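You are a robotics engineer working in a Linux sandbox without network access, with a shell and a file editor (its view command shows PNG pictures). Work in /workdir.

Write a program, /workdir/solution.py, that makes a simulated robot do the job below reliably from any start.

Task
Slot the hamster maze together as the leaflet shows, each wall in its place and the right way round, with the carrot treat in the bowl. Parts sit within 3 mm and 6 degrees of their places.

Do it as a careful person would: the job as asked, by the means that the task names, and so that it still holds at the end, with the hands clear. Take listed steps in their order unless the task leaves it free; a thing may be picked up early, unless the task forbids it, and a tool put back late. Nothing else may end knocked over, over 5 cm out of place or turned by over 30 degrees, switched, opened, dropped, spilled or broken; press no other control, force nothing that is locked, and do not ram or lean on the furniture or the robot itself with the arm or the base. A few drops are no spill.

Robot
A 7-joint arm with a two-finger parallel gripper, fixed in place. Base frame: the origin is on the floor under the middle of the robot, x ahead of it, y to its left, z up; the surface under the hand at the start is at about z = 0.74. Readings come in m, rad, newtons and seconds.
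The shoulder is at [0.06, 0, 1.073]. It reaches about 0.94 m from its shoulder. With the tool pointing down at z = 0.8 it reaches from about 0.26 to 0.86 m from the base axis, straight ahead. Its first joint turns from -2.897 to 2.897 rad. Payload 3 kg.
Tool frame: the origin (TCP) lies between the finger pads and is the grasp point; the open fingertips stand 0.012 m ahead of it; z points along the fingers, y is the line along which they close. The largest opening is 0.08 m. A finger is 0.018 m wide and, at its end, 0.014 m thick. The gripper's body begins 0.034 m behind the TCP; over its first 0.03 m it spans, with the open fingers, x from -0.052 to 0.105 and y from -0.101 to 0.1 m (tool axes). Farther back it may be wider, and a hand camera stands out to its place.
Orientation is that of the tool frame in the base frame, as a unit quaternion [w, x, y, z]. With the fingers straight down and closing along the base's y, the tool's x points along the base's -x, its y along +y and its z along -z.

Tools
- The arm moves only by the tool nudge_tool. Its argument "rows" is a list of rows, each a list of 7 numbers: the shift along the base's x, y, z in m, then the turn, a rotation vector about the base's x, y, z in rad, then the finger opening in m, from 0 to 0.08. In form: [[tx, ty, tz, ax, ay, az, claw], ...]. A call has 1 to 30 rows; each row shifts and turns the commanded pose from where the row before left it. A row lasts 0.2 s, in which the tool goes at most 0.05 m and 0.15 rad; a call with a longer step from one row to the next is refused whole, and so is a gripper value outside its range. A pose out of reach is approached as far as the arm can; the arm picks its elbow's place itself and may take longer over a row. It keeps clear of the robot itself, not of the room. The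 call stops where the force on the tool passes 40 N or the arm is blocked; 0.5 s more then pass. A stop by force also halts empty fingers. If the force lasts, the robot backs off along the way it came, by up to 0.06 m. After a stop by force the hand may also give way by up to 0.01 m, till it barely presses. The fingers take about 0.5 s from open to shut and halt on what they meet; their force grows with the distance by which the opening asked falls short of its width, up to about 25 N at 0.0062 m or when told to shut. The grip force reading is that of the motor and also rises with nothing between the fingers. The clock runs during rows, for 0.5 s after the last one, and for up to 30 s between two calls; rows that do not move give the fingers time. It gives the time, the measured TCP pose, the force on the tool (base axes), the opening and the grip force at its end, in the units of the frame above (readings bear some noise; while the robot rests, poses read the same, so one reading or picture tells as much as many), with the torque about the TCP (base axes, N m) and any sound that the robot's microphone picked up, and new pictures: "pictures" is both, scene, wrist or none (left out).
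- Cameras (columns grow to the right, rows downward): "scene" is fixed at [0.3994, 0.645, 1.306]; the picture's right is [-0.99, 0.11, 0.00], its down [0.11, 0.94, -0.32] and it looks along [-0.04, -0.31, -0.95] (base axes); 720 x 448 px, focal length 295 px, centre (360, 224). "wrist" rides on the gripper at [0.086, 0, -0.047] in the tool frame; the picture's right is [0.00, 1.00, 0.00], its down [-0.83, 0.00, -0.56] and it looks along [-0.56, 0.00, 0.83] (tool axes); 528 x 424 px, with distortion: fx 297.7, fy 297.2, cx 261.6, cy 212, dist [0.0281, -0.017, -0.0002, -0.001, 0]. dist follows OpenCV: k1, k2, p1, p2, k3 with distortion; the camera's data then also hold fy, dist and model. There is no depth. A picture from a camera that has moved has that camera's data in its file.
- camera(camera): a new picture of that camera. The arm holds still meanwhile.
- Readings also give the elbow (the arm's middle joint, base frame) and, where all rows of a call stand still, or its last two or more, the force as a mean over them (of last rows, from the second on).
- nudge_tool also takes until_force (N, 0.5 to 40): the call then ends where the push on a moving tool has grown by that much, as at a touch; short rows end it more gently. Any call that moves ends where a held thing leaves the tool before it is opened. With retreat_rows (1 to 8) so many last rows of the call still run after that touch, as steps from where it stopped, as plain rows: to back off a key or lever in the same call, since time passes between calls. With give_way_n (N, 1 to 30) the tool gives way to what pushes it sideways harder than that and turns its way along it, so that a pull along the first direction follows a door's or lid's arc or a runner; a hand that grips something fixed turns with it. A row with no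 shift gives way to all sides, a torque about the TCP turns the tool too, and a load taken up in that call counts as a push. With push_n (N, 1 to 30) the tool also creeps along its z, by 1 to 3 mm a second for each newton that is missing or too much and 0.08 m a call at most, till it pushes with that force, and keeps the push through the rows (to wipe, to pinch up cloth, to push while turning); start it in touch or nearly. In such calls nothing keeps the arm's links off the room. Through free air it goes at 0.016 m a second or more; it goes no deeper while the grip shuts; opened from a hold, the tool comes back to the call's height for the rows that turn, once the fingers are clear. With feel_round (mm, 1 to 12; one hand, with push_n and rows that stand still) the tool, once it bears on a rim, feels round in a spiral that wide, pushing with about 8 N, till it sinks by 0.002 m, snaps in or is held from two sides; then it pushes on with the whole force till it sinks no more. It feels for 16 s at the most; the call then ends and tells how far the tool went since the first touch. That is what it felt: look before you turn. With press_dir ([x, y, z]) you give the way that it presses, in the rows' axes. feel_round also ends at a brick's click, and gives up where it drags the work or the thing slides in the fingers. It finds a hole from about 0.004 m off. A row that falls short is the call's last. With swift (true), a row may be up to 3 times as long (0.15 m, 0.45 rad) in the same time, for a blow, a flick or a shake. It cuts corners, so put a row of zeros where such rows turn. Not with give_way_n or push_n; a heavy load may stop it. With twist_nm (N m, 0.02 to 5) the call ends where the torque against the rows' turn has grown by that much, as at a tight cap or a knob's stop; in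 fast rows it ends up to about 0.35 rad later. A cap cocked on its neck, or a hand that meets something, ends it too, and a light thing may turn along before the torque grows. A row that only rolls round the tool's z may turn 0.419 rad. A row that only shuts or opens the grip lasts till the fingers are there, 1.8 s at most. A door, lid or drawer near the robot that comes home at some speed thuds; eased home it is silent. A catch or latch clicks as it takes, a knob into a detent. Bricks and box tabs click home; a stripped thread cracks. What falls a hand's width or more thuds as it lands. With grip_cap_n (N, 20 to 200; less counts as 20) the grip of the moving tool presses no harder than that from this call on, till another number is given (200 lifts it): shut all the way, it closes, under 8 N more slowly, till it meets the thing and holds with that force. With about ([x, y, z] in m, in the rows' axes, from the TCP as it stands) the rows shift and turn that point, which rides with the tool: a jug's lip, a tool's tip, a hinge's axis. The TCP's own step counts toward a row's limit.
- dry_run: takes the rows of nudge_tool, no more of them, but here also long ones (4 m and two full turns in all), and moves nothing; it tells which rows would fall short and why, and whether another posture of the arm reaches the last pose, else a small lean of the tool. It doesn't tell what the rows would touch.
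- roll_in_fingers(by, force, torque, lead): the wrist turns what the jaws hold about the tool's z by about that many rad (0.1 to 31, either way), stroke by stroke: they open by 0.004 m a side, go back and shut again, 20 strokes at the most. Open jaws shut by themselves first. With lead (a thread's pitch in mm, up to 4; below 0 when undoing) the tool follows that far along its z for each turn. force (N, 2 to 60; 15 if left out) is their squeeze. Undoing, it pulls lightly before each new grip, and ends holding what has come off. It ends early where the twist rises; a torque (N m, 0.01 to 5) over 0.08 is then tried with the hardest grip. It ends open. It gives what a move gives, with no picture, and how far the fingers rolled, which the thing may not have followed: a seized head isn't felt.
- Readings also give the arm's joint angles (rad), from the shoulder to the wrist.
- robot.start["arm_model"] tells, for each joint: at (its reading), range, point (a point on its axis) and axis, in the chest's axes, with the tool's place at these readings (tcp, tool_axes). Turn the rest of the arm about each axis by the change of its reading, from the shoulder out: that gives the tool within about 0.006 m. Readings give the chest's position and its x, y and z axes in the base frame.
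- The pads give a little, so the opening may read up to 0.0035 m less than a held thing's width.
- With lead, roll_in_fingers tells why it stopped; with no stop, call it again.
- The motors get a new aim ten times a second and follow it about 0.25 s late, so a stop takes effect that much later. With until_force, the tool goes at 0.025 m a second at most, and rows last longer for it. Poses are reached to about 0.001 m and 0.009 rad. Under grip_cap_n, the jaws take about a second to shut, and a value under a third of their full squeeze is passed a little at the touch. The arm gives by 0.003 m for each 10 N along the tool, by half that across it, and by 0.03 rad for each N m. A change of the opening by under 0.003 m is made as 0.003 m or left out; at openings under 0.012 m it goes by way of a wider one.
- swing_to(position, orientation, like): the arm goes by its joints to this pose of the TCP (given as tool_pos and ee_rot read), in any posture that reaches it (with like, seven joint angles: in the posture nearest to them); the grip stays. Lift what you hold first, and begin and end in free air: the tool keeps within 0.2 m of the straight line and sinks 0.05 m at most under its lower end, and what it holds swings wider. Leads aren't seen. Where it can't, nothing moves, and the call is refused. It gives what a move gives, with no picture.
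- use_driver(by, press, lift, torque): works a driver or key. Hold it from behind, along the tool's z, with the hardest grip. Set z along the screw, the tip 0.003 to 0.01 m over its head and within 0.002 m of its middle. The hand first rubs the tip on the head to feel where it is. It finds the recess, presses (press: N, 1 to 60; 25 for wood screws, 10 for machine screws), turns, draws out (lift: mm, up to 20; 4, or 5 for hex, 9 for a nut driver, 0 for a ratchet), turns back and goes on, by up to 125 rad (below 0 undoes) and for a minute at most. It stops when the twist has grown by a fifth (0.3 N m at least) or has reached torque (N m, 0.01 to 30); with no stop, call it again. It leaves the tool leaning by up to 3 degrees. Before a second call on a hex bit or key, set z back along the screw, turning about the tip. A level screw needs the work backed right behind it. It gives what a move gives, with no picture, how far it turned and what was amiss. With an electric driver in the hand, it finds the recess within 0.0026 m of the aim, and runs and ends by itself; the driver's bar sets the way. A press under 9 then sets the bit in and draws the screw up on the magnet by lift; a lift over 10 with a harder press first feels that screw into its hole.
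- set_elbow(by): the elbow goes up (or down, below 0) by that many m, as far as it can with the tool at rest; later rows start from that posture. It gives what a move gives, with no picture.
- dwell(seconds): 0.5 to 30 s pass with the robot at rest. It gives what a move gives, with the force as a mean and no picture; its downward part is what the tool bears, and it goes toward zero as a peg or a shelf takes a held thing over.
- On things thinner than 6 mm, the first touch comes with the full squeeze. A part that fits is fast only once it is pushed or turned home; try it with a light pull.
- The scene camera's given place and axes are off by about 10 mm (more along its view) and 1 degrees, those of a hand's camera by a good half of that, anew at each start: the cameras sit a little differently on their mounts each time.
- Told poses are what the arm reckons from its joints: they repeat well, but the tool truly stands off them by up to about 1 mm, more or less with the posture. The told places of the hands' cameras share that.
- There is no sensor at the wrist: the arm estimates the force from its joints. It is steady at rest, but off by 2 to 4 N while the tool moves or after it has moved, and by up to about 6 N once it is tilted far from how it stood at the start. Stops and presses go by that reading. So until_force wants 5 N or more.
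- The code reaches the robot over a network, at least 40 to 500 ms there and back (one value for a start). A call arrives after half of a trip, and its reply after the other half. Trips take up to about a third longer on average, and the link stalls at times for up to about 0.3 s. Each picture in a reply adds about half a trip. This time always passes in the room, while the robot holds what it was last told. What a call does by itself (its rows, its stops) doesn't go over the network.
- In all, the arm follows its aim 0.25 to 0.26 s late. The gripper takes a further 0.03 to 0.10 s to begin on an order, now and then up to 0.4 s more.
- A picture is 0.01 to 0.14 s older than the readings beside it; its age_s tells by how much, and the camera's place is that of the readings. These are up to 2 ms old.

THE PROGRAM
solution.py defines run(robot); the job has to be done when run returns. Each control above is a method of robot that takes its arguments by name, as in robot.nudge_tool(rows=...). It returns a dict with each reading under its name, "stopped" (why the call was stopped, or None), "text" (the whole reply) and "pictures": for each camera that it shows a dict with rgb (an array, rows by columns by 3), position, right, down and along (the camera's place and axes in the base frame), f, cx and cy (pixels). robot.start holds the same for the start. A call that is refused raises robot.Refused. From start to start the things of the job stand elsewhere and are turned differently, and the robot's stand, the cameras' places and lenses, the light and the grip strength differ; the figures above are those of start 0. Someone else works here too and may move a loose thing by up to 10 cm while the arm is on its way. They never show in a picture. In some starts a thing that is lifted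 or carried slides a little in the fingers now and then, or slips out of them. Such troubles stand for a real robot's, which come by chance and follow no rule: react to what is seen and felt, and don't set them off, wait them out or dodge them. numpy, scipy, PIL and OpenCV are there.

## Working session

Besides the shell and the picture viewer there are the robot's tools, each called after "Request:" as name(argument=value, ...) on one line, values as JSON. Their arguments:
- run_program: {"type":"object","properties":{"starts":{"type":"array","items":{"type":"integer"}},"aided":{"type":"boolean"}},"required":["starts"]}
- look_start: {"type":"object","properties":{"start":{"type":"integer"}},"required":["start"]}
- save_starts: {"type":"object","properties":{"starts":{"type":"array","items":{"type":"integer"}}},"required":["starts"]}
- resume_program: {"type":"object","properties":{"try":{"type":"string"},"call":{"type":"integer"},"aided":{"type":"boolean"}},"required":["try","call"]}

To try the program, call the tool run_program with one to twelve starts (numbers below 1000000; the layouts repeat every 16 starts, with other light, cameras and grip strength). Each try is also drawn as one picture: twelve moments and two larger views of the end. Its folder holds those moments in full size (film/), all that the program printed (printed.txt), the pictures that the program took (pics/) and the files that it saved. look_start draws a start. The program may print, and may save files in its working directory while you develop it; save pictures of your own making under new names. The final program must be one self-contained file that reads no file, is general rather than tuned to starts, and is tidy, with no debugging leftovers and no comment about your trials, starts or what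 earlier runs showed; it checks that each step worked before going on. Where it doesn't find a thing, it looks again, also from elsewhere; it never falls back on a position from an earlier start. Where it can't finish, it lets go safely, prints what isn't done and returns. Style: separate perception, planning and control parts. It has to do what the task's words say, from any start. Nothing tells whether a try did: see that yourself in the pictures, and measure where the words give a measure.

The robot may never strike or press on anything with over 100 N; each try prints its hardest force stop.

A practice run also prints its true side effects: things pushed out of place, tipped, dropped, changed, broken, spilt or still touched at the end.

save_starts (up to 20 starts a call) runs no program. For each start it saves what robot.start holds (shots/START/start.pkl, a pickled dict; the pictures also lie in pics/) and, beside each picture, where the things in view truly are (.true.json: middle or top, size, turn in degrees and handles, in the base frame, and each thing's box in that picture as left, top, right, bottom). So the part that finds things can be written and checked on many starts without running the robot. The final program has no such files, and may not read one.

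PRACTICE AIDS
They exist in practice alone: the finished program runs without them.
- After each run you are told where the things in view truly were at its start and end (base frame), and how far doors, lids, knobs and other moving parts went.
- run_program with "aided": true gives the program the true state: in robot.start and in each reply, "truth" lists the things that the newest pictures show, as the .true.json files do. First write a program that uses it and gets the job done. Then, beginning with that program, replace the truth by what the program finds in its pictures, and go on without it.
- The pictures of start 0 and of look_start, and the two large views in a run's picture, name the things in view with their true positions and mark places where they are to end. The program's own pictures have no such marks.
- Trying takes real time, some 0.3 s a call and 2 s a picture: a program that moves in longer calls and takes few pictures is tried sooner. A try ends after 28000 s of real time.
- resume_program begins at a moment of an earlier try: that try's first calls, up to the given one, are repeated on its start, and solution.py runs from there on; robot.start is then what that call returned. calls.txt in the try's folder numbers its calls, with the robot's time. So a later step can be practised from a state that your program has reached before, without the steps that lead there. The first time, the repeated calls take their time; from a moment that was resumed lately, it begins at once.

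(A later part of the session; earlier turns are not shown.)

```bash
cd /workdir && cat src/10_base.py src/20_kit.py
```

```text
"""Slots the hamster maze together as its leaflet shows.

Parts of this file: the kit's geometry, perception, planning, control, and the job itself.
Lengths are in m. Poses are 4 x 4 matrices. The board frame has its origin in the middle of the
maze floor's top face, x along the grooves (toward the bowl's seat), y toward the leaflet, z up.
"""
from dataclasses import dataclass

import cv2
import numpy as np
from scipy import ndimage
from scipy.optimize import least_squares, linear_sum_assignment
from scipy.spatial.transform import Rotation

MM = 0.001
DEG = np.pi / 180
EX, EY, EZ = np.eye(3)


class Trouble(Exception):
    """A step did not work."""


def pose(position=(0, 0, 0), rotvec=(0, 0, 0)):
    result = np.eye(4)
    result[:3, :3] = cv2.Rodrigues(np.asarray(rotvec, float))[0]
    result[:3, 3] = position
    return result


def inverse(frame):
    result = np.eye(4)
    result[:3, :3] = frame[:3, :3].T
    result[:3, 3] = -frame[:3, :3].T @ frame[:3, 3]
    return result


def apply(frame, points):
    return np.asarray(points, float) @ frame[:3, :3].T + frame[:3, 3]


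def shifted(frame, shift):
    return pose(shift) @ frame


def at_height(frame, z):
    return shifted(frame, EZ * (z - frame[2, 3]))


def turned(frame, rotvec, about):
    return pose(about, rotvec) @ pose(-np.asarray(about)) @ frame


def difference(to, start):
    """The shift and the rotation vector that lead from one pose to another."""
    return to[:3, 3] - start[:3, 3], Rotation.from_matrix(to[:3, :3] @ start[:3, :3].T).as_rotvec()


def unit(vectors):
    return vectors / np.maximum(np.linalg.norm(vectors, axis=-1, keepdims=True), 1e-12)


@dataclass
class Box:
    frame: np.ndarray
    half: np.ndarray

    @staticmethod
    def between(low, high, frame=np.eye(4)):
        low, high = np.asarray(low, float), np.asarray(high, float)
        return Box(frame @ pose((low + high) / 2), np.abs(high - low) / 2)

    def distance(self, points):
        """Signed distance of the points from the box."""
        over = np.abs(apply(inverse(self.frame), points)) - self.half
        return np.linalg.norm(np.maximum(over, 0), axis=-1) + np.minimum(over.max(axis=-1), 0)

    def hides(self, eye, points):
        """Which of the sight lines from the eye to the points pass through the box."""
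        back = inverse(self.frame)
        eye = apply(back, eye)
        ray = apply(back, points) - eye + 1e-12
        a, b = (-self.half - eye) / ray, (self.half - eye) / ray
        enter, leave = np.minimum(a, b).max(axis=-1), np.maximum(a, b).min(axis=-1)
        return (enter < leave) & (enter < 1) & (leave > 0)


# ----------------------------------------------------------------------------------------------
# The kit and the hand
# ----------------------------------------------------------------------------------------------

TABLE_HEIGHT = 0.74
TABLE_Z, BOARD_Z, SEAT_Z = -0.025, -0.016, -0.012
FLOOR_HALF = (0.141, 0.121)
BOARD_LOW, BOARD_HIGH = (-0.440, -0.179), (0.400, 0.151)
GROOVE_Y = (-0.079, -0.019, 0.041, 0.101)
GROOVE_HALF = (0.1333, 0.0022)
BOWL_SEAT, BOWL_SEAT_RADIUS = (0.090, -0.049), 0.0153
POST_HOLES, POST_HOLE_RADIUS = {"green": (-0.126, -0.109), "red": (0.090, -0.109)}, 0.0042

MOUNT = np.array([[0, -0.8270, -0.5622, 0.0858],
                  [1, 0, 0, 0],
                  [0, -0.5622, 0.8270, -0.0478],
                  [0, 0, 0, 1]])


def finger_boxes(tool, gap, margin=0.0):
    """The fingers, which widen from their pads toward the hand."""
    boxes = []
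    for side in (-1, 1):
        for outer, half_width, back, front in ((0.015, 0.009, -0.008, 0.012), (0.021, 0.0105, -0.018, -0.008),
                                               (0.028, 0.0105, -0.045, -0.018)):
            boxes.append(Box.between((-half_width - margin, side * (gap / 2 - margin), back - margin),
                                     (half_width + margin, side * (gap / 2 + outer + margin), front + margin), tool))
    return boxes


THICKNESS = 0.004
BOWL_RADIUS, BOWL_BORE, BOWL_HEIGHT = 0.017, 0.0135, 0.027
CARROT_SIDE = 0.015
POST_HEIGHT, POST_RADIUS, POST_HEAD_RADIUS, POST_HEAD_Z = 0.121, 0.004, 0.008, 0.106

# Each paint as the logarithms of red to green and of blue to green.
PAINTS = {"blue": (-0.74, 0.51), "green": (-0.72, -0.67), "brown": (0.29, -0.66), "yellow": (0.35, -2.1),
          "white": (0.07, -0.13), "pink": (0.5, 0.02), "red": (1.6, -0.3)}


@dataclass(frozen=True)
class WallShape:
    """A wall's own frame: origin in the middle of its lower edge, x along it, z up."""
    half: float
    height: float
    slots: tuple
    slot_span: tuple
    bays: tuple
    door_height: float
    entry: float


LONG = WallShape(0.133, 0.082, (-0.12, -0.06, 0.0, 0.06, 0.12), (0.042, 0.082), (-0.09, -0.03, 0.03, 0.09), 0.050, 0.012)
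CROSS = WallShape(0.103, 0.070, (-0.09, -0.03, 0.03, 0.09), (0.0, 0.030), (-0.06, 0.0, 0.06), 0.038, 0.070)
RACKS = {LONG: [pose((-0.303, y, BOARD_Z)) for y in (-0.039, 0.011, 0.061, 0.111)],
         CROSS: [pose((x, 0.016, BOARD_Z), 90 * DEG * EZ) for x in (0.185, 0.230, 0.275, 0.320, 0.365)]}
POST_STANDS = [pose((x, -0.109, BOARD_Z)) for x in (-0.360, -0.300)]


class Part:
    """A loose part: where it belongs (`home`) and where it was last seen (`frame`), both in the board frame.

    `entry` is how far it travels down into its place.
    """

    entry = -SEAT_Z

    def __init__(self, name, home):
        self.name, self.home, self.frame, self.done = name, home, None, False


class Bowl(Part):
    width = 2 * BOWL_RADIUS

    def boxes(self, frame):
        return [Box.between((-0.015, -0.015, 0), (0.015, 0.015, BOWL_HEIGHT), frame @ pose(rotvec=turn * EZ))
                for turn in (0, 45 * DEG)]


class Carrot(Part):
    width, entry = CARROT_SIDE, 0.006

    def boxes(self, frame):
        return [Box(frame, np.full(3, CARROT_SIDE / 2))]


class Post(Part):
    width = 2 * POST_HEAD_RADIUS

    def __init__(self, colour):
        super().__init__(f"{colour} post", pose((*POST_HOLES[colour], SEAT_Z)))
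        self.colour = colour

    def boxes(self, frame):
        return [Box.between((-r, -r, low), (r, r, high), frame)
                for r, low, high in ((POST_RADIUS, 0, 0.095), (POST_HEAD_RADIUS, 0.095, POST_HEIGHT))]


class Wall(Part):
    width = THICKNESS

    def __init__(self, colour, shape, line, doors=()):
        """`line` counts the grooves from the posts' side, or the long walls' slots from the left."""
        home = (pose((0, GROOVE_Y[line], SEAT_Z)) if shape is LONG else
                pose((LONG.slots[line], np.mean(GROOVE_Y), 0), 90 * DEG * EZ))
        super().__init__(f"{colour} {'long' if shape is LONG else 'cross'} wall", home)
        self.colour, self.shape, self.entry = colour, shape, shape.entry
        self.doors = np.array([bay in doors for bay in range(len(shape.bays))])
        self.symmetric = np.array_equal(self.doors, self.doors[::-1])

    def boxes(self, frame):
        return [wall_box(self.shape, frame)]


def wall_box(shape, frame, margin=0.0):
    return Box.between((-shape.half - margin, -THICKNESS / 2 - margin, 0),
                       (shape.half + margin, THICKNESS / 2 + margin, shape.height + margin), frame)


def leaflet_parts():
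    """The parts in the order of the leaflet's steps 2 to 7."""
    return [Bowl("bowl", pose((*BOWL_SEAT, SEAT_Z))), Carrot("carrot", pose((*BOWL_SEAT, SEAT_Z + BOWL_HEIGHT + 0.002))),
            Wall("blue", LONG, 2, (0, 2)), Wall("brown", LONG, 3),
            Wall("green", LONG, 0, (0,)), Wall("yellow", LONG, 1, (1, 3)),
            Wall("white", CROSS, 2, (0, 2)), Wall("red", CROSS, 1, (0, 1, 2)), Wall("brown", CROSS, 0),
            Wall("brown", CROSS, 4), Wall("pink", CROSS, 3, (1, 2)),
            Post("red"), Post("green")]


def fixed_boxes():
    """The table, the board, the maze floor, the racks' rails and the posts' stands."""
    boxes = [Box.between((-0.7, -0.24, -0.1), (0.7, 0.5, TABLE_Z)),
             Box.between((*BOARD_LOW, -0.1), (*BOARD_HIGH, BOARD_Z)),
             Box.between((-FLOOR_HALF[0], -FLOOR_HALF[1], -0.1), (*FLOOR_HALF, 0))]
    boxes += [Box.between((-shape.half, -0.009, 0), (shape.half, 0.009, 0.010), frame)
              for shape, frames in RACKS.items() for frame in frames]
    return boxes + [Box.between((-0.008, -0.008, 0), (0.008, 0.008, 0.014), frame) for frame in POST_STANDS]


def ground_level(point):
    if np.all(np.abs(point[:2]) < FLOOR_HALF):
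        return 0.0
    return BOARD_Z if np.all((point[:2] > BOARD_LOW) & (point[:2] < BOARD_HIGH)) else TABLE_Z


def tilt(frame):
    return np.arccos(np.clip(frame[2, 2], -1, 1))
```

```bash
cd /workdir && cat src/30_see.py
```

```text
# ----------------------------------------------------------------------------------------------
# Perception
# ----------------------------------------------------------------------------------------------

class Picture:
    """A picture with its lens, the told pose of its camera (base frame) and the finger opening at the time."""

    def __init__(self, data, gap):
        self.rgb = np.asarray(data["rgb"], np.float32)
        self.size = np.array(self.rgb.shape[1::-1])
        self.focal = np.array([data["f"], data.get("fy", data["f"])], float)
        self.centre = np.array([data["cx"], data["cy"]], float)
        self.dist = np.array(data.get("dist", np.zeros(5)), float)
        axes = Rotation.from_matrix(np.array([data["right"], data["down"], data["along"]]).T)
        self.told = pose(data["position"], axes.as_rotvec())
        self.gap = gap

    def project(self, eye, points):
        """Pixels of the points, for the camera pose `eye` given in the points' frame."""
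        local = apply(inverse(eye), points)
        depth = np.maximum(local[..., 2], 1e-4)
        x, y = local[..., 0] / depth, local[..., 1] / depth
        r2 = np.minimum(x * x + y * y, 2.0)
        k1, k2, p1, p2, k3 = self.dist
        gain = 1 + r2 * (k1 + r2 * (k2 + r2 * k3))
        flat = np.stack([x * gain + 2 * p1 * x * y + p2 * (r2 + 2 * x * x),
                         y * gain + 2 * p2 * x * y + p1 * (r2 + 2 * y * y)], axis=-1)
        return np.where(x[..., None] ** 2 + y[..., None] ** 2 < 9, flat * self.focal + self.centre, -1e4)

    def rays(self, eye, pixels):
        flat = (np.asarray(pixels, float).reshape(-1, 1, 2) - self.centre) / self.focal
        flat = cv2.undistortPoints(flat, np.eye(3), self.dist).reshape(-1, 2)
        return unit(np.c_[flat, np.ones(len(flat))]) @ eye[:3, :3].T

    def on_level(self, eye, pixels, z):
        rays = self.rays(eye, pixels)
        return eye[:3, 3] + rays * ((z - eye[2, 3]) / np.minimum(rays[:, 2:], -1e-3))

    def contains(self, pixels, border=0):
        return np.all((pixels >= border) & (pixels <= self.size - 1 - border), axis=-1)


def tool_pose(reply):
    w, x, y, z = reply["ee_rot"]
    return pose(reply["tool_pos"], Rotation.from_quat([x, y, z, w]).as_rotvec())


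def sample(image, pixels):
    """Interpolated values of an image at a 2-D array of pixels."""
    pixels = pixels.astype(np.float32)
    return cv2.remap(image, pixels[..., 0], pixels[..., 1], cv2.INTER_CUBIC, borderMode=cv2.BORDER_REPLICATE)


def hidden(boxes, eye, points):
    result = np.zeros(np.shape(points)[:-1], bool)
    for box in boxes:
        result |= box.hides(eye[:3, 3], points)
    return result


@dataclass
class Outline:
    """Points on edges, each with the edge's direction and the way toward its stronger side."""
    points: np.ndarray
    along: np.ndarray
    toward: np.ndarray

    @staticmethod
    def line(start, end, toward, count):
        start, end = np.asarray(start, float), np.asarray(end, float)
        points = start + np.outer((np.arange(count) + 0.5) / count, end - start)
        return Outline(points, np.tile(unit(end - start), (count, 1)), np.tile(toward, (count, 1)))

    @staticmethod
    def circle(centre, radius, count, outward=1):
        angle = np.arange(count) * 2 * np.pi / count
        radial = np.c_[np.cos(angle), np.sin(angle), np.zeros(count)]
        return Outline(np.asarray(centre) + radius * radial, np.cross(EZ, radial), outward * radial)

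    @staticmethod
    def join(parts):
        return Outline(*(np.vstack([getattr(p, name) for p in parts]) for name in ("points", "along", "toward")))

    def only(self, keep):
        return Outline(self.points[keep], self.along[keep], self.toward[keep])


class Edges:
    """Where the edges of an outline are found in a picture, within `reach` pixels of where they are expected."""

    STEP = 0.5

    def __init__(self, picture, image, eye, outline, reach, contrast):
        outline = outline.only(picture.contains(picture.project(eye, outline.points), 4))
        self.picture, self.sought = picture, len(outline.points)
        self.points, self.pixels, self.normals = np.zeros((0, 3)), np.zeros((0, 2)), np.zeros((0, 2))
        if not self.sought:
            return
        pixels = picture.project(eye, outline.points)
        along = unit(picture.project(eye, outline.points + 1e-4 * outline.along) - pixels)
        normals = along[:, ::-1] * (1, -1)
        side = picture.project(eye, outline.points + 1e-4 * outline.toward) - pixels
        normals *= np.where(np.sum(normals * side, axis=1) < 0, -1, 1)[:, None]
        offsets = np.arange(-reach - 2, reach + 2.01, self.STEP)
        line = pixels[:, None] + offsets[:, None] * normals[:, None]
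        profile = np.mean([sample(image, line + k * along[:, None]) for k in (-1, 0, 1)], axis=0)
        slope = ndimage.gaussian_filter1d(profile, 1.2, axis=1, order=1, mode="nearest") / self.STEP
        if slope.ndim == 3:
            slope = np.linalg.norm(slope, axis=2)
        peak = 3 + np.argmax((slope * np.exp(-0.35 * (offsets / reach) ** 2))[:, 3:-3], axis=1)
        before, top, after = (slope[np.arange(len(peak)), peak + k] for k in (-1, 0, 1))
        found = (top > contrast) & (top >= before) & (top >= after)
        offset = offsets[peak] + self.STEP * 0.5 * (after - before) / np.maximum(2 * top - before - after, 1e-9)
        self.points, self.normals = outline.points[found], normals[found]
        self.pixels = (pixels + offset[:, None] * normals)[found]

    def misses(self, eye):
        """How many pixels the outline lies off the found edges, for a camera pose in the outline's frame."""
        return np.sum((self.picture.project(eye, self.points) - self.pixels) * self.normals, axis=1)

    def share(self, eye, within=1.0):
        return np.sum(np.abs(self.misses(eye)) < within) / max(self.sought, 1)


def robust_fit(misses, start, spread, scale):
    """The parameters that fit the misses (pixels) best, against outliers; each is expected within `spread` of 0."""
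    spread = np.asarray(spread, float)

    def residuals(scaled):
        miss = misses(scaled * spread)
        return np.r_[np.sign(miss) * np.sqrt(np.log1p((miss / scale) ** 2)), scaled]

    return least_squares(residuals, np.asarray(start) / spread, method="lm", max_nfev=25 * len(spread)).x * spread


def floor_outline(eye):
    """The edges of the maze floor that stand out against something darker from this camera pose."""
    parts = []
    (hx, hy), (gx, gy) = FLOOR_HALF, GROOVE_HALF
    for side in (-1, 1):
        if side * eye[0, 3] < hx:
            parts.append(Outline.line((side * hx, -hy, 0), (side * hx, hy, 0), -side * EX, 40))
        if side * eye[1, 3] < hy:
            parts.append(Outline.line((-hx, side * hy, 0), (hx, side * hy, 0), -side * EY, 30))
        for y in GROOVE_Y:
            parts.append(Outline.line((-gx, y + side * gy, 0), (gx, y + side * gy, 0), side * EY, 24))
            parts.append(Outline.line((side * gx, y - gy / 4, 0), (side * gx, y + gy / 4, 0), side * EX, 2))
    parts += [Outline.circle((*hole, 0), POST_HOLE_RADIUS, 10) for hole in POST_HOLES.values()]
    parts.append(Outline.circle((*BOWL_SEAT, 0), BOWL_SEAT_RADIUS, 24))
    return Outline.join(parts)


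def floor_edges(picture, eye, blockers, reach):
    outline = floor_outline(eye)
    outline = outline.only(~hidden(blockers, eye, outline.points))
    return Edges(picture, picture.rgb[..., :2].mean(axis=2), eye, outline, reach, 5.0)


def find_board(pictures, tool):
    """A rough pose of the board in the base frame, from its pattern of bare wood and grey-green mat."""
    cell, half = 0.006, 85
    xs, ys = np.arange(-0.8, 1.5, cell), np.arange(-1.4, 1.4, cell)
    grid = np.stack([*np.meshgrid(xs, ys), np.full((len(ys), len(xs)), TABLE_HEIGHT + 0.014)], axis=-1)
    seen = np.zeros(grid.shape[:2], np.float32)
    for picture in pictures:
        red, _, blue = cv2.split(cv2.GaussianBlur(picture.rgb, (0, 0), 1.0))
        pixels = picture.project(picture.told, grid)
        valid = picture.contains(pixels)
        valid[valid] = ~hidden(finger_boxes(tool, picture.gap, 0.006), picture.told, grid[valid])
        valid = valid.astype(np.float32)
        wood = sample((red - blue) / (red + blue + 60) + 0.15 * np.log(red + 20), pixels) * valid
        around = cv2.GaussianBlur(wood, (0, 0), 8) / (cv2.GaussianBlur(valid, (0, 0), 8) + 1e-3)
        seen += np.clip((wood - around) / 0.08, -1, 1) * valid

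    def within(points, low, high, margin=0.0):
        return np.all((points[..., :2] > np.subtract(low, margin)) & (points[..., :2] < np.add(high, margin)), axis=-1)

    steps = np.arange(-half, half + 1) * cell
    patch = np.stack([*np.meshgrid(steps, steps), np.zeros((len(steps),) * 2)], axis=-1)
    middles = grid[half:-half, half:-half, :2]
    best_score, best = -np.inf, None
    for yaw in np.arange(0, 360, 3) * DEG:
        local = apply(pose(rotvec=-yaw * EZ), patch)
        pattern = within(local, BOARD_LOW, BOARD_HIGH, 0.035) - 2.0 * within(local, BOARD_LOW, BOARD_HIGH)
        pattern[(np.abs(local[..., 0]) > 0.17) & (local[..., 1] > -0.08)] = 0
        pattern[within(local, np.negative(FLOOR_HALF), FLOOR_HALF)] = 1
        score = cv2.matchTemplate(seen, pattern.astype(np.float32), cv2.TM_CCORR)
        row, column = np.unravel_index(np.argmax(score), score.shape)
        if score[row, column] > best_score:
            best_score, best = score[row, column], pose((*middles[row, column], TABLE_HEIGHT - TABLE_Z), yaw * EZ)
    return best


def match_floor(picture, board):
    """Sharpens a rough board pose by the floor's grooves. Returns the pose and how alike they look (up to 1)."""
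    cell = 0.0015
    xs, ys = np.arange(-104, 105) * cell, np.arange(-92, 93) * cell
    x, y = np.meshgrid(xs, ys)
    pattern = (np.abs(x) < FLOOR_HALF[0]) & (np.abs(y) < FLOOR_HALF[1])
    for groove in GROOVE_Y:
        pattern &= (np.abs(y - groove) > GROOVE_HALF[1]) | (np.abs(x) > GROOVE_HALF[0])

    def detail(image):
        return cv2.GaussianBlur(image, (0, 0), 1.2) - cv2.GaussianBlur(image, (0, 0), 8)

    pattern, play = detail(pattern.astype(np.float32)), 50
    wide = np.meshgrid(np.arange(-104 - play, 105 + play) * cell, np.arange(-92 - play, 93 + play) * cell)
    grid = np.stack([*wide, np.zeros_like(wide[0])], axis=-1)
    best_score, best = -np.inf, board
    for yaw in np.arange(-10, 10.1, 1.0) * DEG:
        frame = board @ pose(rotvec=yaw * EZ)
        flat = sample(picture.rgb[..., 0].copy(), picture.project(inverse(frame) @ picture.told, grid))
        _, score, _, (column, row) = cv2.minMaxLoc(cv2.matchTemplate(detail(flat), pattern, cv2.TM_CCOEFF_NORMED))
        if score > best_score:
            best_score, best = score, frame @ pose(((column - play) * cell, (row - play) * cell, 0))
    return best, best_score


class Survey:
    """Where the board stands, and how the wrist camera truly sits on its mount."""

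    def __init__(self, pictures, board, blockers):
        def eyes(p):
            self.board, self.mount = board @ pose(p[:3], p[3:6]), MOUNT @ pose(p[6:9], p[9:12])
            return [self.tool(picture) @ self.mount for picture in pictures]

        fit = np.zeros(13)
        spread = [0.02, 0.02, 0.002, 0.001, 0.001, 0.05] + [0.004] * 3 + [0.012] * 3 + [0.3]
        for reach, scale in ((16, 4.0), (8, 2.0), (3, 0.7), (2, 0.5)):
            edges = [floor_edges(picture, eye, blockers + finger_boxes(self.tool(picture), picture.gap, 0.004), reach)
                     for picture, eye in zip(pictures, eyes(fit))]
            fit = robust_fit(lambda p: np.concatenate([e.misses(eye) - p[12] for e, eye in zip(edges, eyes(p))]),
                             fit, spread, scale)
        self.quality = min(e.share(eye, 1.5) for e, eye in zip(edges, eyes(fit)))
        self.edge_bias = fit[12]

    def tool(self, picture):
        """The tool's pose in the board frame when a wrist picture was taken, as the arm reckons it."""
        return inverse(self.board) @ picture.told @ inverse(MOUNT)

    def view(self, picture, blockers):
        tool = self.tool(picture)
        return View(picture, tool, tool @ self.mount, blockers + finger_boxes(tool, picture.gap, 0.001))

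    def sighted_tool(self, view):
        """The tool's pose with the arm's own error taken out, as far as the floor shows in the picture."""
        def corrected(p):
            return shifted(turned(view.tool, p[3:6], view.tool[:3, 3]), p[:3])

        fit = np.zeros(7)
        blockers = [Box(box.frame, box.half + 0.002) for box in view.blockers]
        for reach in (4, 2):
            edges = floor_edges(view.picture, corrected(fit) @ self.mount, blockers, reach)
            fit = robust_fit(lambda p: edges.misses(corrected(p) @ self.mount) - self.edge_bias - p[6],
                             fit, [0.0005] * 3 + [0.001] * 3 + [0.2], 0.5)
        return corrected(fit)


@dataclass
class View:
    """A wrist picture with the poses of tool and camera in the board frame, and what may block the sight."""
    picture: Picture
    tool: np.ndarray
    eye: np.ndarray
    blockers: list

    def shows(self, points):
        return (self.picture.contains(self.picture.project(self.eye, points), 2)
                & ~hidden(self.blockers, self.eye, points))

    def colours(self, points):
        return sample(self.picture.rgb, self.picture.project(self.eye, points).reshape(1, -1, 2))[0]

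    def edges(self, image, frame, outline, reach, contrast):
        """Finds the visible edges of an outline that is given in `frame`."""
        outline = outline.only(~hidden(self.blockers, self.eye, apply(frame, outline.points)))
        return Edges(self.picture, image, inverse(frame) @ self.eye, outline, reach, contrast)
```

```bash
cd /workdir && cat src/40_parts.py
```

```text
def hues(rgb):
    """The logarithms of red to green and of blue to green."""
    logs = np.log(np.maximum(rgb, 0) + 4)
    return np.stack([logs[..., 0] - logs[..., 1], logs[..., 2] - logs[..., 1]], axis=-1)


def blue_mask(rgb):
    red, blue = np.moveaxis(hues(cv2.GaussianBlur(rgb, (0, 0), 1.2)), -1, 0)
    return ndimage.binary_fill_holes((blue - red > 0.33) & (blue > 0.06))


def orange_mask(rgb):
    red, blue = np.moveaxis(hues(cv2.GaussianBlur(rgb, (0, 0), 1.0)), -1, 0)
    return (red > 0.6) & (blue < -0.65)


def spots(view, mask, height, area):
    """Middles of the patches of a mask that fit a thing of this height and area (m2), the best first."""
    if not len(rows):
        return []
    ground = view.picture.on_level(view.eye, np.c_[columns, rows], BOARD_Z + height / 2)
    free = np.zeros(mask.shape, bool)
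    free[rows, columns] = ~hidden([Box(box.frame, box.half + 0.003) for box in view.blockers], view.eye, ground)
    labels, count = ndimage.label(ndimage.binary_opening(free, iterations=2))
    found = []
    for label in range(1, count + 1):
        hull = cv2.convexHull(np.argwhere(labels == label)[:, ::-1].astype(np.int32))
        pixels = np.argwhere(cv2.fillConvexPoly(np.zeros(mask.shape, np.uint8), hull, 1))[:, ::-1]
        point = view.picture.on_level(view.eye, pixels.mean(axis=0), BOARD_Z + height / 2)[0]
        point = view.picture.on_level(view.eye, pixels.mean(axis=0), ground_level(point) + height / 2)[0]
        depth = apply(inverse(view.eye), point)[2]
        misfit = abs(np.log(len(pixels) * depth ** 2 / view.picture.focal.prod() / area))
        if misfit < 1.3 and abs(point[0]) < 0.6 and -0.26 < point[1] < 0.25:
            found.append((misfit, point))
    return [point for _, point in sorted(found, key=lambda item: item[0])]


def fit_pose(views, images, start, outline_of, contrast, spread, reaches=(5, 3, 2), pivot=(0, 0, 0)):
    """Fits a thing's pose to its edges in the views; it may shift and turn in its own axes by about `spread`.

    Returns the pose and the share of its edges that were found.
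    """
    def frame_of(p):
        return start @ pose(p[:3] + pivot, p[3:6]) @ pose(np.negative(pivot))

    def misses(p):
        back = inverse(frame_of(p))
        return np.concatenate([e.misses(back @ view.eye) - p[6] for e, view in zip(edges, views)])

    fit = np.zeros(7)
    for reach in reaches:
        frame = frame_of(fit)
        edges = [view.edges(image, frame, outline_of(apply(inverse(frame), view.eye[:3, 3])), reach, contrast)
                 for view, image in zip(views, images)]
        fit = robust_fit(misses, fit, np.r_[np.maximum(spread, 1e-7), 0.3], max(0.25 * reach, 0.5))
    good = np.sum(np.exp(-0.5 * (misses(fit) / 0.7) ** 2))
    return frame_of(fit), good / max(sum(e.sought for e in edges), 20)


def bowl_outline(_eye):
    top = (0, 0, BOWL_HEIGHT)
    return Outline.join([Outline.circle(top, BOWL_BORE, 40), Outline.circle(top, BOWL_RADIUS, 40, -1)])


def fit_bowl(views, starts, spread=(0.005, 0.005, 0.004, 0.2, 0.2, 0), reaches=(5, 3, 2)):
    images = [view.picture.rgb @ np.float32([-0.4, 0, 1]) for view in views]
    return max((fit_pose(views, images, start, bowl_outline, 2.0, spread, reaches, (0, 0, BOWL_HEIGHT))
                for start in starts), key=lambda result: result[1])


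def locate_bowl(views, middle):
    """The bowl near a point, by its rim. It may stand askew, as over the board's edge."""
    leans = [np.zeros(3)] + [25 * DEG * axis for axis in (EX, -EX, EY, -EY)]
    starts = [pose(middle + shift, lean) @ pose((0, 0, -BOWL_HEIGHT / 2))
              for lean in leans for shift in (0 * EX, 0.004 * EX, -0.004 * EX, 0.004 * EY, -0.004 * EY)]
    frame, share = fit_bowl(views, starts)
    level = ground_level(frame[:3, 3])
    if tilt(frame) < 8 * DEG and abs(frame[2, 3] - level) < 0.004:
        rim = apply(frame, (0, 0, BOWL_HEIGHT))
        return fit_bowl(views, [pose((*rim[:2], level))], (0.003, 0.003, 0.0005, 0, 0, 0), (3, 2))
    return frame, share


def cube_outline(eye):
    """The carrot's edges that bound it as seen from a point in its own frame."""
    half, parts = CARROT_SIDE / 2, []
    for along, a, b in ((EX, EY, EZ), (EY, EZ, EX), (EZ, EX, EY)):
        for one, other in ((a, b), (a, -b), (-a, b), (-a, -b)):
            if (eye @ one > half) != (eye @ other > half):
                middle = (one + other) * half
                parts.append(Outline.line(middle - 0.8 * half * along, middle + 0.8 * half * along, -one - other, 7))
    return Outline.join(parts)


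def fit_carrot(views, starts, spread=(0.004, 0.004, 0.002, 0.1, 0.1, 0.4), reaches=(5, 3, 2)):
    images = []
    for view in views:
        red, green, _ = cv2.split(view.picture.rgb)
        images.append(np.clip((red - green) / (red + green + 15), 0.05, 0.4))
    return max((fit_pose(views, images, start, cube_outline, 0.025, spread, reaches) for start in starts),
               key=lambda result: result[1])


def locate_carrot(views, middle):
    """The carrot near a point: flat on the ground, unless it fits much better askew."""
    turns = np.outer((0, 22, 45, 67), EZ) * DEG
    free = fit_carrot(views, [pose(middle, turn) for turn in turns], (0.004, 0.004, 0.004, 0.2, 0.2, 0.4))
    middle = free[0][:3, 3]
    flat = fit_carrot(views, [pose((*middle[:2], ground_level(middle) + CARROT_SIDE / 2), turn) for turn in turns],
                      (0.004, 0.004, 0.0005, 0, 0, 0.4))
    return flat if flat[1] > 0.75 * free[1] else free


def face_points(frame, eye, xs, zs):
    """Points on the face of a wall that is turned to the camera."""
    side = np.sign(apply(inverse(frame), eye[:3, 3])[1]) * (THICKNESS / 2 + 1e-4)
    return apply(frame, np.stack(np.meshgrid(xs, side, zs), axis=-1).reshape(-1, 3))


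def wall_colour(view, shape, frame):
    xs = np.add.outer(shape.bays, (-0.015, -0.005, 0.005, 0.015)).ravel()
    points = face_points(frame, view.eye, xs, shape.height - np.array([0.008, 0.013]))
    return hues(np.median(view.colours(points), axis=0))


def doorways(view, shape, frame):
    """For each bay of a wall, how much the place of a doorway differs from the card around it."""
    result = []
    for bay in shape.bays:
        z = shape.door_height - np.array([0.005, 0.008, 0.011])
        door, card = (np.log(np.maximum(view.colours(face_points(frame, view.eye, bay + np.array(xs), z)), 0) + 4)
                      for xs in ((-0.006, 0.0, 0.006), (-0.024, 0.024)))
        change = np.median(door, axis=0) - np.median(card, axis=0)
        result.append(np.linalg.norm(change - 0.7 * change.mean()))
    return np.array(result)


def fit_wall(view, shape, frame):
    """Finds how far along its line a standing wall is, by its ends and slots, seen from the side."""
    def outline(eye):
        parts = []
        ends = [(side * shape.half, -side, 0.03, shape.height - 0.005) for side in (-1, 1)]
        low, high = shape.slot_span
        ends += [(slot + side * 0.0023, side, max(low + 0.004, 0.012), high - 0.006)
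                 for slot in shape.slots for side in (-1, 1)]
        for x, inward, z0, z1 in ends:
            y = np.sign(eye[1]) * np.sign((eye[0] - x) * inward) * THICKNESS / 2
            parts.append(Outline.line((x, y, z0), (x, y, z1), inward * EX, 12 if abs(x) == shape.half else 4))
        return Outline.join(parts)

    fits = [fit_pose([view], [view.picture.rgb], frame @ pose(shift * EX), outline, 5.0,
                     (0.005, 0.0003, 0, 0.01, 0, 0), (4, 2)) for shift in np.array([0, -6, 6, -12, 12, -18, 18]) * MM]
    found, share = max(fits, key=lambda result: result[1])
    return frame @ pose((inverse(frame) @ found)[0, 3] * EX), share


def post_outline(eye):
    """The post's bounds as seen from a point in its own frame."""
    facing = unit(eye * (1, 1, 0))
    side = np.cross(EZ, facing)
    parts = [Outline.line(way * radius * side + low * EZ, way * radius * side + high * EZ, -way * side, count)
             for radius, low, high, count in ((POST_RADIUS, 0.003, 0.085, 24), (POST_HEAD_RADIUS, 0.097, 0.110, 4))
             for way in (-1, 1)]
    for radius, z in ((POST_RADIUS, 0.0), (POST_HEAD_RADIUS, 0.095)):
        ring = Outline.circle((0, 0, z), radius, 24, -1)
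        parts.append(ring.only(ring.toward @ facing * np.sign(eye[2] - z) < -0.3))
    return Outline.join(parts)


def fit_post(views, starts, spread, reaches=(5, 3, 2)):
    images = [view.picture.rgb for view in views]
    return max((fit_pose(views, images, start, post_outline, 4.0, spread, reaches, (0, 0, POST_HEAD_Z))
                for start in starts), key=lambda result: result[1])


def clamped(part, frame):
    """A part's pose in the tool frame as the closing jaws leave it: in their middle, with its y across them."""
    up = unit(frame[:3, 2] * (1, 0, 1))
    across = EY * (np.sign(frame[1, 1]) if isinstance(part, Wall) else 1)
    result = pose(frame[:3, 3] * (1, 0, 1))
    result[:3, :3] = np.array([np.cross(across, up), across, up]).T
    return result


class Held:
    """Follows a bowl, carrot or post in the fingers by its edges. `in_hand` is its pose in the tool frame."""

    def __init__(self, part, view):
        self.part = part
        self.in_hand = clamped(part, inverse(view.tool) @ part.frame)

    def measure(self, view):
        """Brings `in_hand` up to date. Returns how well the part was seen (up to 1)."""
        fit = {Bowl: fit_bowl, Carrot: fit_carrot, Post: fit_post}[type(self.part)]
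        start = view.tool @ self.in_hand
        frame, share = fit([view], [start], (0.003, 0.0003, 0.002, 0.003, 0.08, 0))
        if share > 0.3:
            self.in_hand = inverse(view.tool) @ frame
        return share


class HeldWall(Held):
    """Follows a wall in the fingers by the pattern of its corrugated top edge, which the camera sees from close by."""

    def __init__(self, part, view):
        super().__init__(part, view)
        shape = part.shape
        self.start = self.in_hand
        self.camera = inverse(view.tool) @ view.eye
        self.pivot = inverse(self.start)[:3, 3]
        xs = np.arange(-shape.half + 0.003, shape.half - 0.003, 0.0004)
        self.strip = np.stack(np.meshgrid(xs, np.array([-1.1, 0, 1.1]) * MM, shape.height), axis=-1)[:, :, 0]
        pixels = view.picture.project(self.camera, apply(self.start, self.strip))
        keep = view.picture.contains(pixels[1], 6) & (np.abs(xs - self.pivot[0]) > 0.014)
        if shape is LONG:
            keep &= np.min(np.abs(xs[:, None] - shape.slots), axis=1) > 0.006
        self.strip = self.strip[:, keep]
        self.pattern = self.read(view.picture, np.zeros((1, 3)))[0][0]

    def read(self, picture, slides):
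        """The top edge's pattern for each slide (along, up, turn), and where it lies in the picture."""
        x, y, z = np.moveaxis(self.strip - self.pivot, -1, 0)
        along, up, turn = slides.T[..., None, None]
        cos, sin = np.cos(turn), np.sin(turn)
        points = np.stack(np.broadcast_arrays(along + cos * x + sin * z, y, up - sin * x + cos * z), axis=-1)
        pixels = picture.project(self.camera, apply(self.start, points + self.pivot))
        grey = np.log(cv2.GaussianBlur(picture.rgb.sum(axis=2), (0, 0), 1.0) + 20)
        values = sample(grey, pixels.reshape(len(slides), -1, 2)).reshape(pixels.shape[:-1])
        return values - ndimage.gaussian_filter1d(values, 12, axis=2), picture.contains(pixels)

    def likeness(self, picture, slides):
        values, inside = self.read(picture, slides)
        a, b = values * inside, self.pattern * inside
        match = np.sum(a * b, axis=(1, 2)) / np.sqrt(np.sum(a * a, axis=(1, 2)) * np.sum(b * b, axis=(1, 2)) + 1e-9)
        return match * np.minimum(inside.mean(axis=(1, 2)) + 0.25, 1)

    def sharpen(self, picture, slide):
        steps = np.stack(np.meshgrid(*[np.arange(-2, 3)] * 3), axis=-1).reshape(-1, 3) * (0.4 * MM, 0.4 * MM, 0.4 * DEG)
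        for scale in (1, 1, 0.5, 0.5, 0.25, 0.25):
            likeness = self.likeness(picture, slide + scale * steps)
            slide = slide + scale * steps[np.argmax(likeness)]
        return slide, likeness.max()

    def measure(self, view):
        picture = view.picture
        slide, likeness = self.sharpen(picture, np.zeros(3))
        if likeness < 0.85:
            slides = np.stack(np.meshgrid(np.arange(-14, 14.1) * MM, np.arange(-12, 8.1, 1.5) * MM,
                                          np.arange(-15, 15.1) * DEG), axis=-1).reshape(-1, 3)
            coarse = np.concatenate([self.likeness(picture, part) for part in np.array_split(slides, 8)])
            slide, likeness = max([(slide, likeness)] + [self.sharpen(picture, slides[k]) for k in np.argsort(-coarse)[:8]],
                                  key=lambda result: result[1])
        if likeness > 0.6:
            self.in_hand = self.start @ pose(self.pivot + (slide[0], 0, slide[1]), slide[2] * EY) @ pose(-self.pivot)
        return likeness
```

```bash
cd /workdir && cat src/50_plan.py src/60_arm.py
```

```text
# ----------------------------------------------------------------------------------------------
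# Planning
# ----------------------------------------------------------------------------------------------

def tool_down(position, yaw=0.0, lean=0.0):
    """Fingers down, closing along x with the camera toward -y; then leant (camera lower) and turned about z."""
    down = np.array([[0, -1, 0, 0], [-1, 0, 0, 0], [0, 0, -1, 0], [0, 0, 0, 1.0]])
    return pose(position, yaw * EZ) @ pose(rotvec=lean * EX) @ down


def camera_at(position, yaw=0.0, lean=0.0):
    return tool_down(position, yaw, lean) @ pose(-MOUNT[:3, 3])


def viewpoint(target, distance, yaw=0.0, lean=0.0):
    """The tool pose that shows the target from a distance, in the part of the picture that is free of the fingers."""
    return tool_down(target, yaw, lean) @ pose(-MOUNT[:3, 3] - distance * np.array([-0.45, 0, 0.89]))


class Reach:
    """The arm's kinematics with the elbow straight up, for poses in the board frame."""

    MARGINS = np.array([0.1, 0.1, 0.1, 0.12, 0.2, 0.15, 0.15])
    LEAST_BEND = 0.7

    def __init__(self, start):
        model = start["arm_model"]
        self.chest = pose(start["chest position"])
        self.points, self.axes, self.at = (np.array(model[key], float) for key in ("point", "axis", "at"))
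        self.axes = unit(self.axes)
        self.tool = pose(model["tcp"], Rotation.from_matrix(np.array(model["tool_axes"]).T).as_rotvec())
        self.low, self.high = np.array(model["range"]).T + [self.MARGINS, -self.MARGINS]
        self.low[3] = self.LEAST_BEND
        self.board = np.eye(4)

    def forward(self, joints):
        """The tool's pose in the chest's frame, and its Jacobian."""
        frame, points, axes = np.eye(4), [], []
        for point, axis, angle in zip(self.points, self.axes, joints - self.at):
            points.append(apply(frame, point))
            axes.append(frame[:3, :3] @ axis)
            step = pose(rotvec=angle * axis)
            step[:3, 3] = point - step[:3, :3] @ point
            frame = frame @ step
        frame = frame @ self.tool
        return frame, np.hstack([np.cross(axes, frame[:3, 3] - np.array(points)), axes]).T

    def bearing(self, target):
        position = (inverse(self.chest) @ self.board @ target)[:3, 3] - self.points[0]
        return np.arctan2(position[1], position[0])

    def roll(self, target):
        """About where the last joint stands for this pose."""
        closing = (self.board @ target)[:3, 1]
        middle = (self.low[6] + self.high[6]) / 2
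        return (self.bearing(target) + np.arctan2(closing[0], closing[1]) - middle + np.pi) % (2 * np.pi) - np.pi + middle

    def joints(self, target):
        """Joint angles that reach the pose with room to spare, or None."""
        goal = inverse(self.chest) @ self.board @ target
        joints = np.clip([self.bearing(target), 0.4, 0, 1.8, 0, 0.9, self.roll(target)], self.low, self.high)
        for _ in range(25):
            frame, jacobian = self.forward(joints)
            error = np.concatenate(difference(goal, frame))
            if np.abs(error).max() < 5e-4:
                return joints
            jacobian[:, 2] = 0
            step = jacobian.T @ np.linalg.solve(jacobian @ jacobian.T + 1e-4 * np.eye(6), error)
            joints = np.clip(joints + step / max(1, np.abs(step).max() / 0.4), self.low, self.high)
        return None

    def nearer(self, target):
        """The pose, drawn toward the shoulder as far as needed to be easily reached."""
        shoulder = apply(inverse(self.board) @ self.chest, self.points[0])
        for _ in range(12):
            joints = self.joints(target)
            if joints is not None and joints[3] > 1.0:
                break
            target = shifted(target, 0.015 * unit((shoulder - target[:3, 3]) * (1, 1, 0)))
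        return target

    def route(self, start, goal):
        """Poses from start to goal that turn the wrist the way round which its last joint allows."""
        turn = (self.bearing(goal) - self.roll(goal)) - (self.bearing(start) - self.roll(start))
        shift, rest = difference(goal, turned(start, turn * EZ, start[:3, 3]))
        rest = pose(rotvec=-turn * EZ)[:3, :3] @ rest
        here = start[:3, 3]
        count = 1 + int(abs(turn) / 2.0)
        return [shifted(turned(turned(start, k * rest, here), k * turn * EZ, here), k * shift)
                for k in np.arange(1, count + 1) / count]


def box_points(box, spacing):
    axes = [np.linspace(-half, half, int(np.ceil(2 * half / spacing)) + 1) for half in box.half]
    points = np.stack(np.meshgrid(*axes), axis=-1).reshape(-1, 3)
    return apply(box.frame, points[np.any(np.abs(points) > box.half - 1e-9, axis=1)])


HAND_POINTS = np.vstack([box_points(Box.between(low, high), 0.008) for low, high in (
    ((-0.020, -0.101, -0.110), (0.020, 0.101, -0.034)),
    ((-0.052, -0.030, -0.110), (0.035, 0.030, -0.044)),
    ((0.065, -0.022, -0.110), (0.125, 0.022, -0.058)),
    ((0.082, -0.008, -0.058), (0.090, 0.008, -0.046)),
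    ((-0.050, -0.050, -0.200), (0.050, 0.050, -0.110)))])
LEAFLET_ROOM = Box.between((-0.25, 0.225, -0.1), (0.35, 0.5, 0.26))


def room_for_hand(tool, opening, obstacles, rises=(0.0, 0.02, 0.04, 0.07)):
    """The least gap between the hand and the obstacles as it comes straight down to a pose; below 0 if too tight."""
    fingers = np.vstack([box_points(box, 0.004) for box in finger_boxes(tool, opening)])
    body = apply(tool, HAND_POINTS)
    room = np.inf
    for box in obstacles + [LEAFLET_ROOM]:
        if box.distance(tool[:3, 3]) < 0.25:
            for rise in rises:
                room = min(room, box.distance(body + rise * EZ).min() - 0.006,
                           box.distance(fingers + rise * EZ).min() - 0.0015)
                if room < 0:
                    return room
    return room


def travel_height(start, goal, opening, load, obstacles):
    """How high the TCP has to go for the hand and its load (boxes in the tool frame) to pass over everything."""
    points = np.vstack([HAND_POINTS] + [box_points(box, 1.0) for box in finger_boxes(np.eye(4), opening) + load])
    points = np.vstack([points @ tool[:3, :3].T for tool in (start, goal)])
    spread = np.linalg.norm(points[:, :2], axis=1) + 0.015
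    way = np.linspace(start[:2, 3], goal[:2, 3], 30)
    height = 0.0
    for box in obstacles:
        corners = box_points(box, 0.02)
        apart = np.linalg.norm(corners[:, None, :2] - way, axis=2).min()
        if apart < spread.max():
            height = max(height, corners[:, 2].max() + 0.015 - points[spread > apart, 2].min())
    return max(height, 0.015 - points[:, 2].min())


def holds(part):
    """Ways to hold a part, as (cost, the tool's pose in the part's frame)."""
    found = []
    if isinstance(part, Wall):
        for yaw in (90, -90):
            for along in np.array([0, 10, -10, 30, -30, 40, -40, 50, -50, 60, -60]) * MM:
                for lean in (0, 10, 20, 30):
                    hold = tool_down((along, 0, part.shape.height - 0.009), yaw * DEG, lean * DEG)
                    if wall_box(part.shape, np.eye(4)).distance(apply(hold, HAND_POINTS)).min() > 0.008:
                        found.append((abs(along) / 0.03 + lean / 8, hold))
    elif isinstance(part, Post):
        found = [(0.0, tool_down((0, 0, POST_HEAD_Z + 0.001), yaw * DEG)) for yaw in range(0, 360, 30)]
    else:
        bowl = isinstance(part, Bowl)
        fingertip = BOWL_HEIGHT - 0.0125 if bowl else CARROT_SIDE / 2 - 0.007
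        yaws = ([(yaw, 0) for yaw in range(0, 360, 15)] if bowl else
                [(yaw + skew, abs(skew) / 15) for yaw in range(0, 360, 90) for skew in (0, 7, -7, 18, -18)])
        for lean in np.array([0, 15, -15, 23, -23, 32, -32, 45, -45]) * DEG:
            z = fingertip + 0.012 * np.cos(lean) + 0.009 * abs(np.sin(lean))
            for yaw, cost in yaws:
                hold = pose(rotvec=yaw * DEG * EZ) @ tool_down((0, -0.008 * np.sin(lean), z), 0, lean)
                found.append((cost + abs(lean) / (25 * DEG), hold))
    return found


def homes(part):
    """The poses in which a part is at home."""
    if isinstance(part, Wall):
        turns = (0, 180) if part.symmetric else (0,)
    else:
        turns = range(0, 360, 90 if isinstance(part, Carrot) else 15)
    return [part.home @ pose(rotvec=turn * DEG * EZ) for turn in turns]


def open_width(part):
    return part.width + (0.020 if isinstance(part, Wall) else 0.016)


def plan_carry(part, candidates, goals, obstacles, reach):
    """The best hold with which the part can be taken and set at one of the goals: (hold, goal) or None."""
    def awkward(tool):
        return (0.25 * (reach.roll(tool) + 0.8) ** 2 + np.arccos(-np.clip(tool[2, 2], -1, 1)) / (60 * DEG)
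                + 3 * abs(tool[2, 1]))

    def strain(tool, opening):
        """What it costs to be tight for room or at arm's length; infinite where the hand can't get to."""
        room = room_for_hand(tool, opening, obstacles)
        postures = [reach.joints(shifted(tool, rise * EZ)) for rise in (0, 0.11)] if room >= 0 else [None]
        if any(joints is None for joints in postures):
            return np.inf
        return 0.5 * max(0.0, 1 - room / 0.005) + 10 * max(0.0, 0.95 - postures[0][3])

    best_cost, best = np.inf, None
    for cost, hold in sorted(((cost + awkward(part.frame @ hold), hold) for cost, hold in candidates),
                             key=lambda item: item[0]):
        if cost >= best_cost:
            break
        cost += strain(part.frame @ hold, open_width(part))
        for goal in sorted(goals, key=lambda goal: awkward(goal @ hold)):
            total = cost + 0.3 * awkward(goal @ hold)
            if total >= best_cost:
                break
            total += strain(goal @ hold, part.width + 0.008)
            if total < best_cost:
                best_cost, best = total, (hold, goal)
    return best


# ----------------------------------------------------------------------------------------------
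# Control
# ----------------------------------------------------------------------------------------------

class Arm:
    """Moves the tool. Poses and forces are in `frame`: the base frame at first, later the board's."""

    def __init__(self, robot):
        self.robot, self.reply = robot, robot.start
        self.frame = np.eye(4)
        self.commanded = tool_pose(self.reply)
        self.opening = min(self.reply["finger_gap"], 0.08)

    @property
    def tool(self):
        return inverse(self.frame) @ tool_pose(self.reply)

    @property
    def aim(self):
        return inverse(self.frame) @ self.commanded

    @property
    def force(self):
        return self.frame[:3, :3].T @ self.reply.get("mean force", self.reply["contact_force"])

    @property
    def gap(self):
        return self.reply["finger_gap"]

    @property
    def joints(self):
        return np.array(self.reply["joint angles"])

    def move(self, *poses, pace=0.04, turn=0.14, rest=1, **options):
        """Goes straight through the poses at up to `pace` m a row. Returns why it was stopped, or None."""
        rows = []
        for target in poses:
            shift, rotvec = difference(self.frame @ target, self.commanded)
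            count = max(1, int(np.ceil(max(np.linalg.norm(shift) / pace, np.linalg.norm(rotvec) / turn))))
            shares = np.r_[0.5, np.ones(count - 1), 0.5] / count if count > 1 else [1.0]
            rows += [[*(share * shift), *(share * rotvec), self.opening] for share in shares]
            self.commanded = self.frame @ target
        rows = np.array(rows + [[0] * 6 + [self.opening]] * rest, float)
        for part in np.array_split(rows, -(-len(rows) // 30)):
            self.reply = self.robot.nudge_tool(rows=part.tolist(), **options)
            if self.reply["stopped"]:
                self.commanded = tool_pose(self.reply)
                break
        return self.reply["stopped"]

    def lower(self, z, force=6.0, pace=0.005):
        """Goes straight down to a height, or until the tool meets something. Returns whether it met something."""
        return bool(self.move(at_height(self.aim, z), pace=pace, until_force=force))

    def rub(self, poses, force):
        """Goes through the poses while it presses down with a steady force."""
        self.move(*poses, push_n=force, press_dir=[0, 0, -1], rest=2)
        self.commanded = tool_pose(self.reply)

    def grip(self, opening, **options):
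        self.opening = opening
        self.move(rest=1, **options)

    def swing(self, target, joints):
        target = self.frame @ target
        x, y, z, w = Rotation.from_matrix(target[:3, :3]).as_quat().tolist()
        self.reply = self.robot.swing_to(position=target[:3, 3].tolist(), orientation=[w, x, y, z],
                                         like=joints.tolist())
        self.commanded = tool_pose(self.reply) if self.reply["stopped"] else target

    def look(self, camera="wrist"):
        return Picture(self.robot.camera(camera=camera)["pictures"][camera], self.gap)
```

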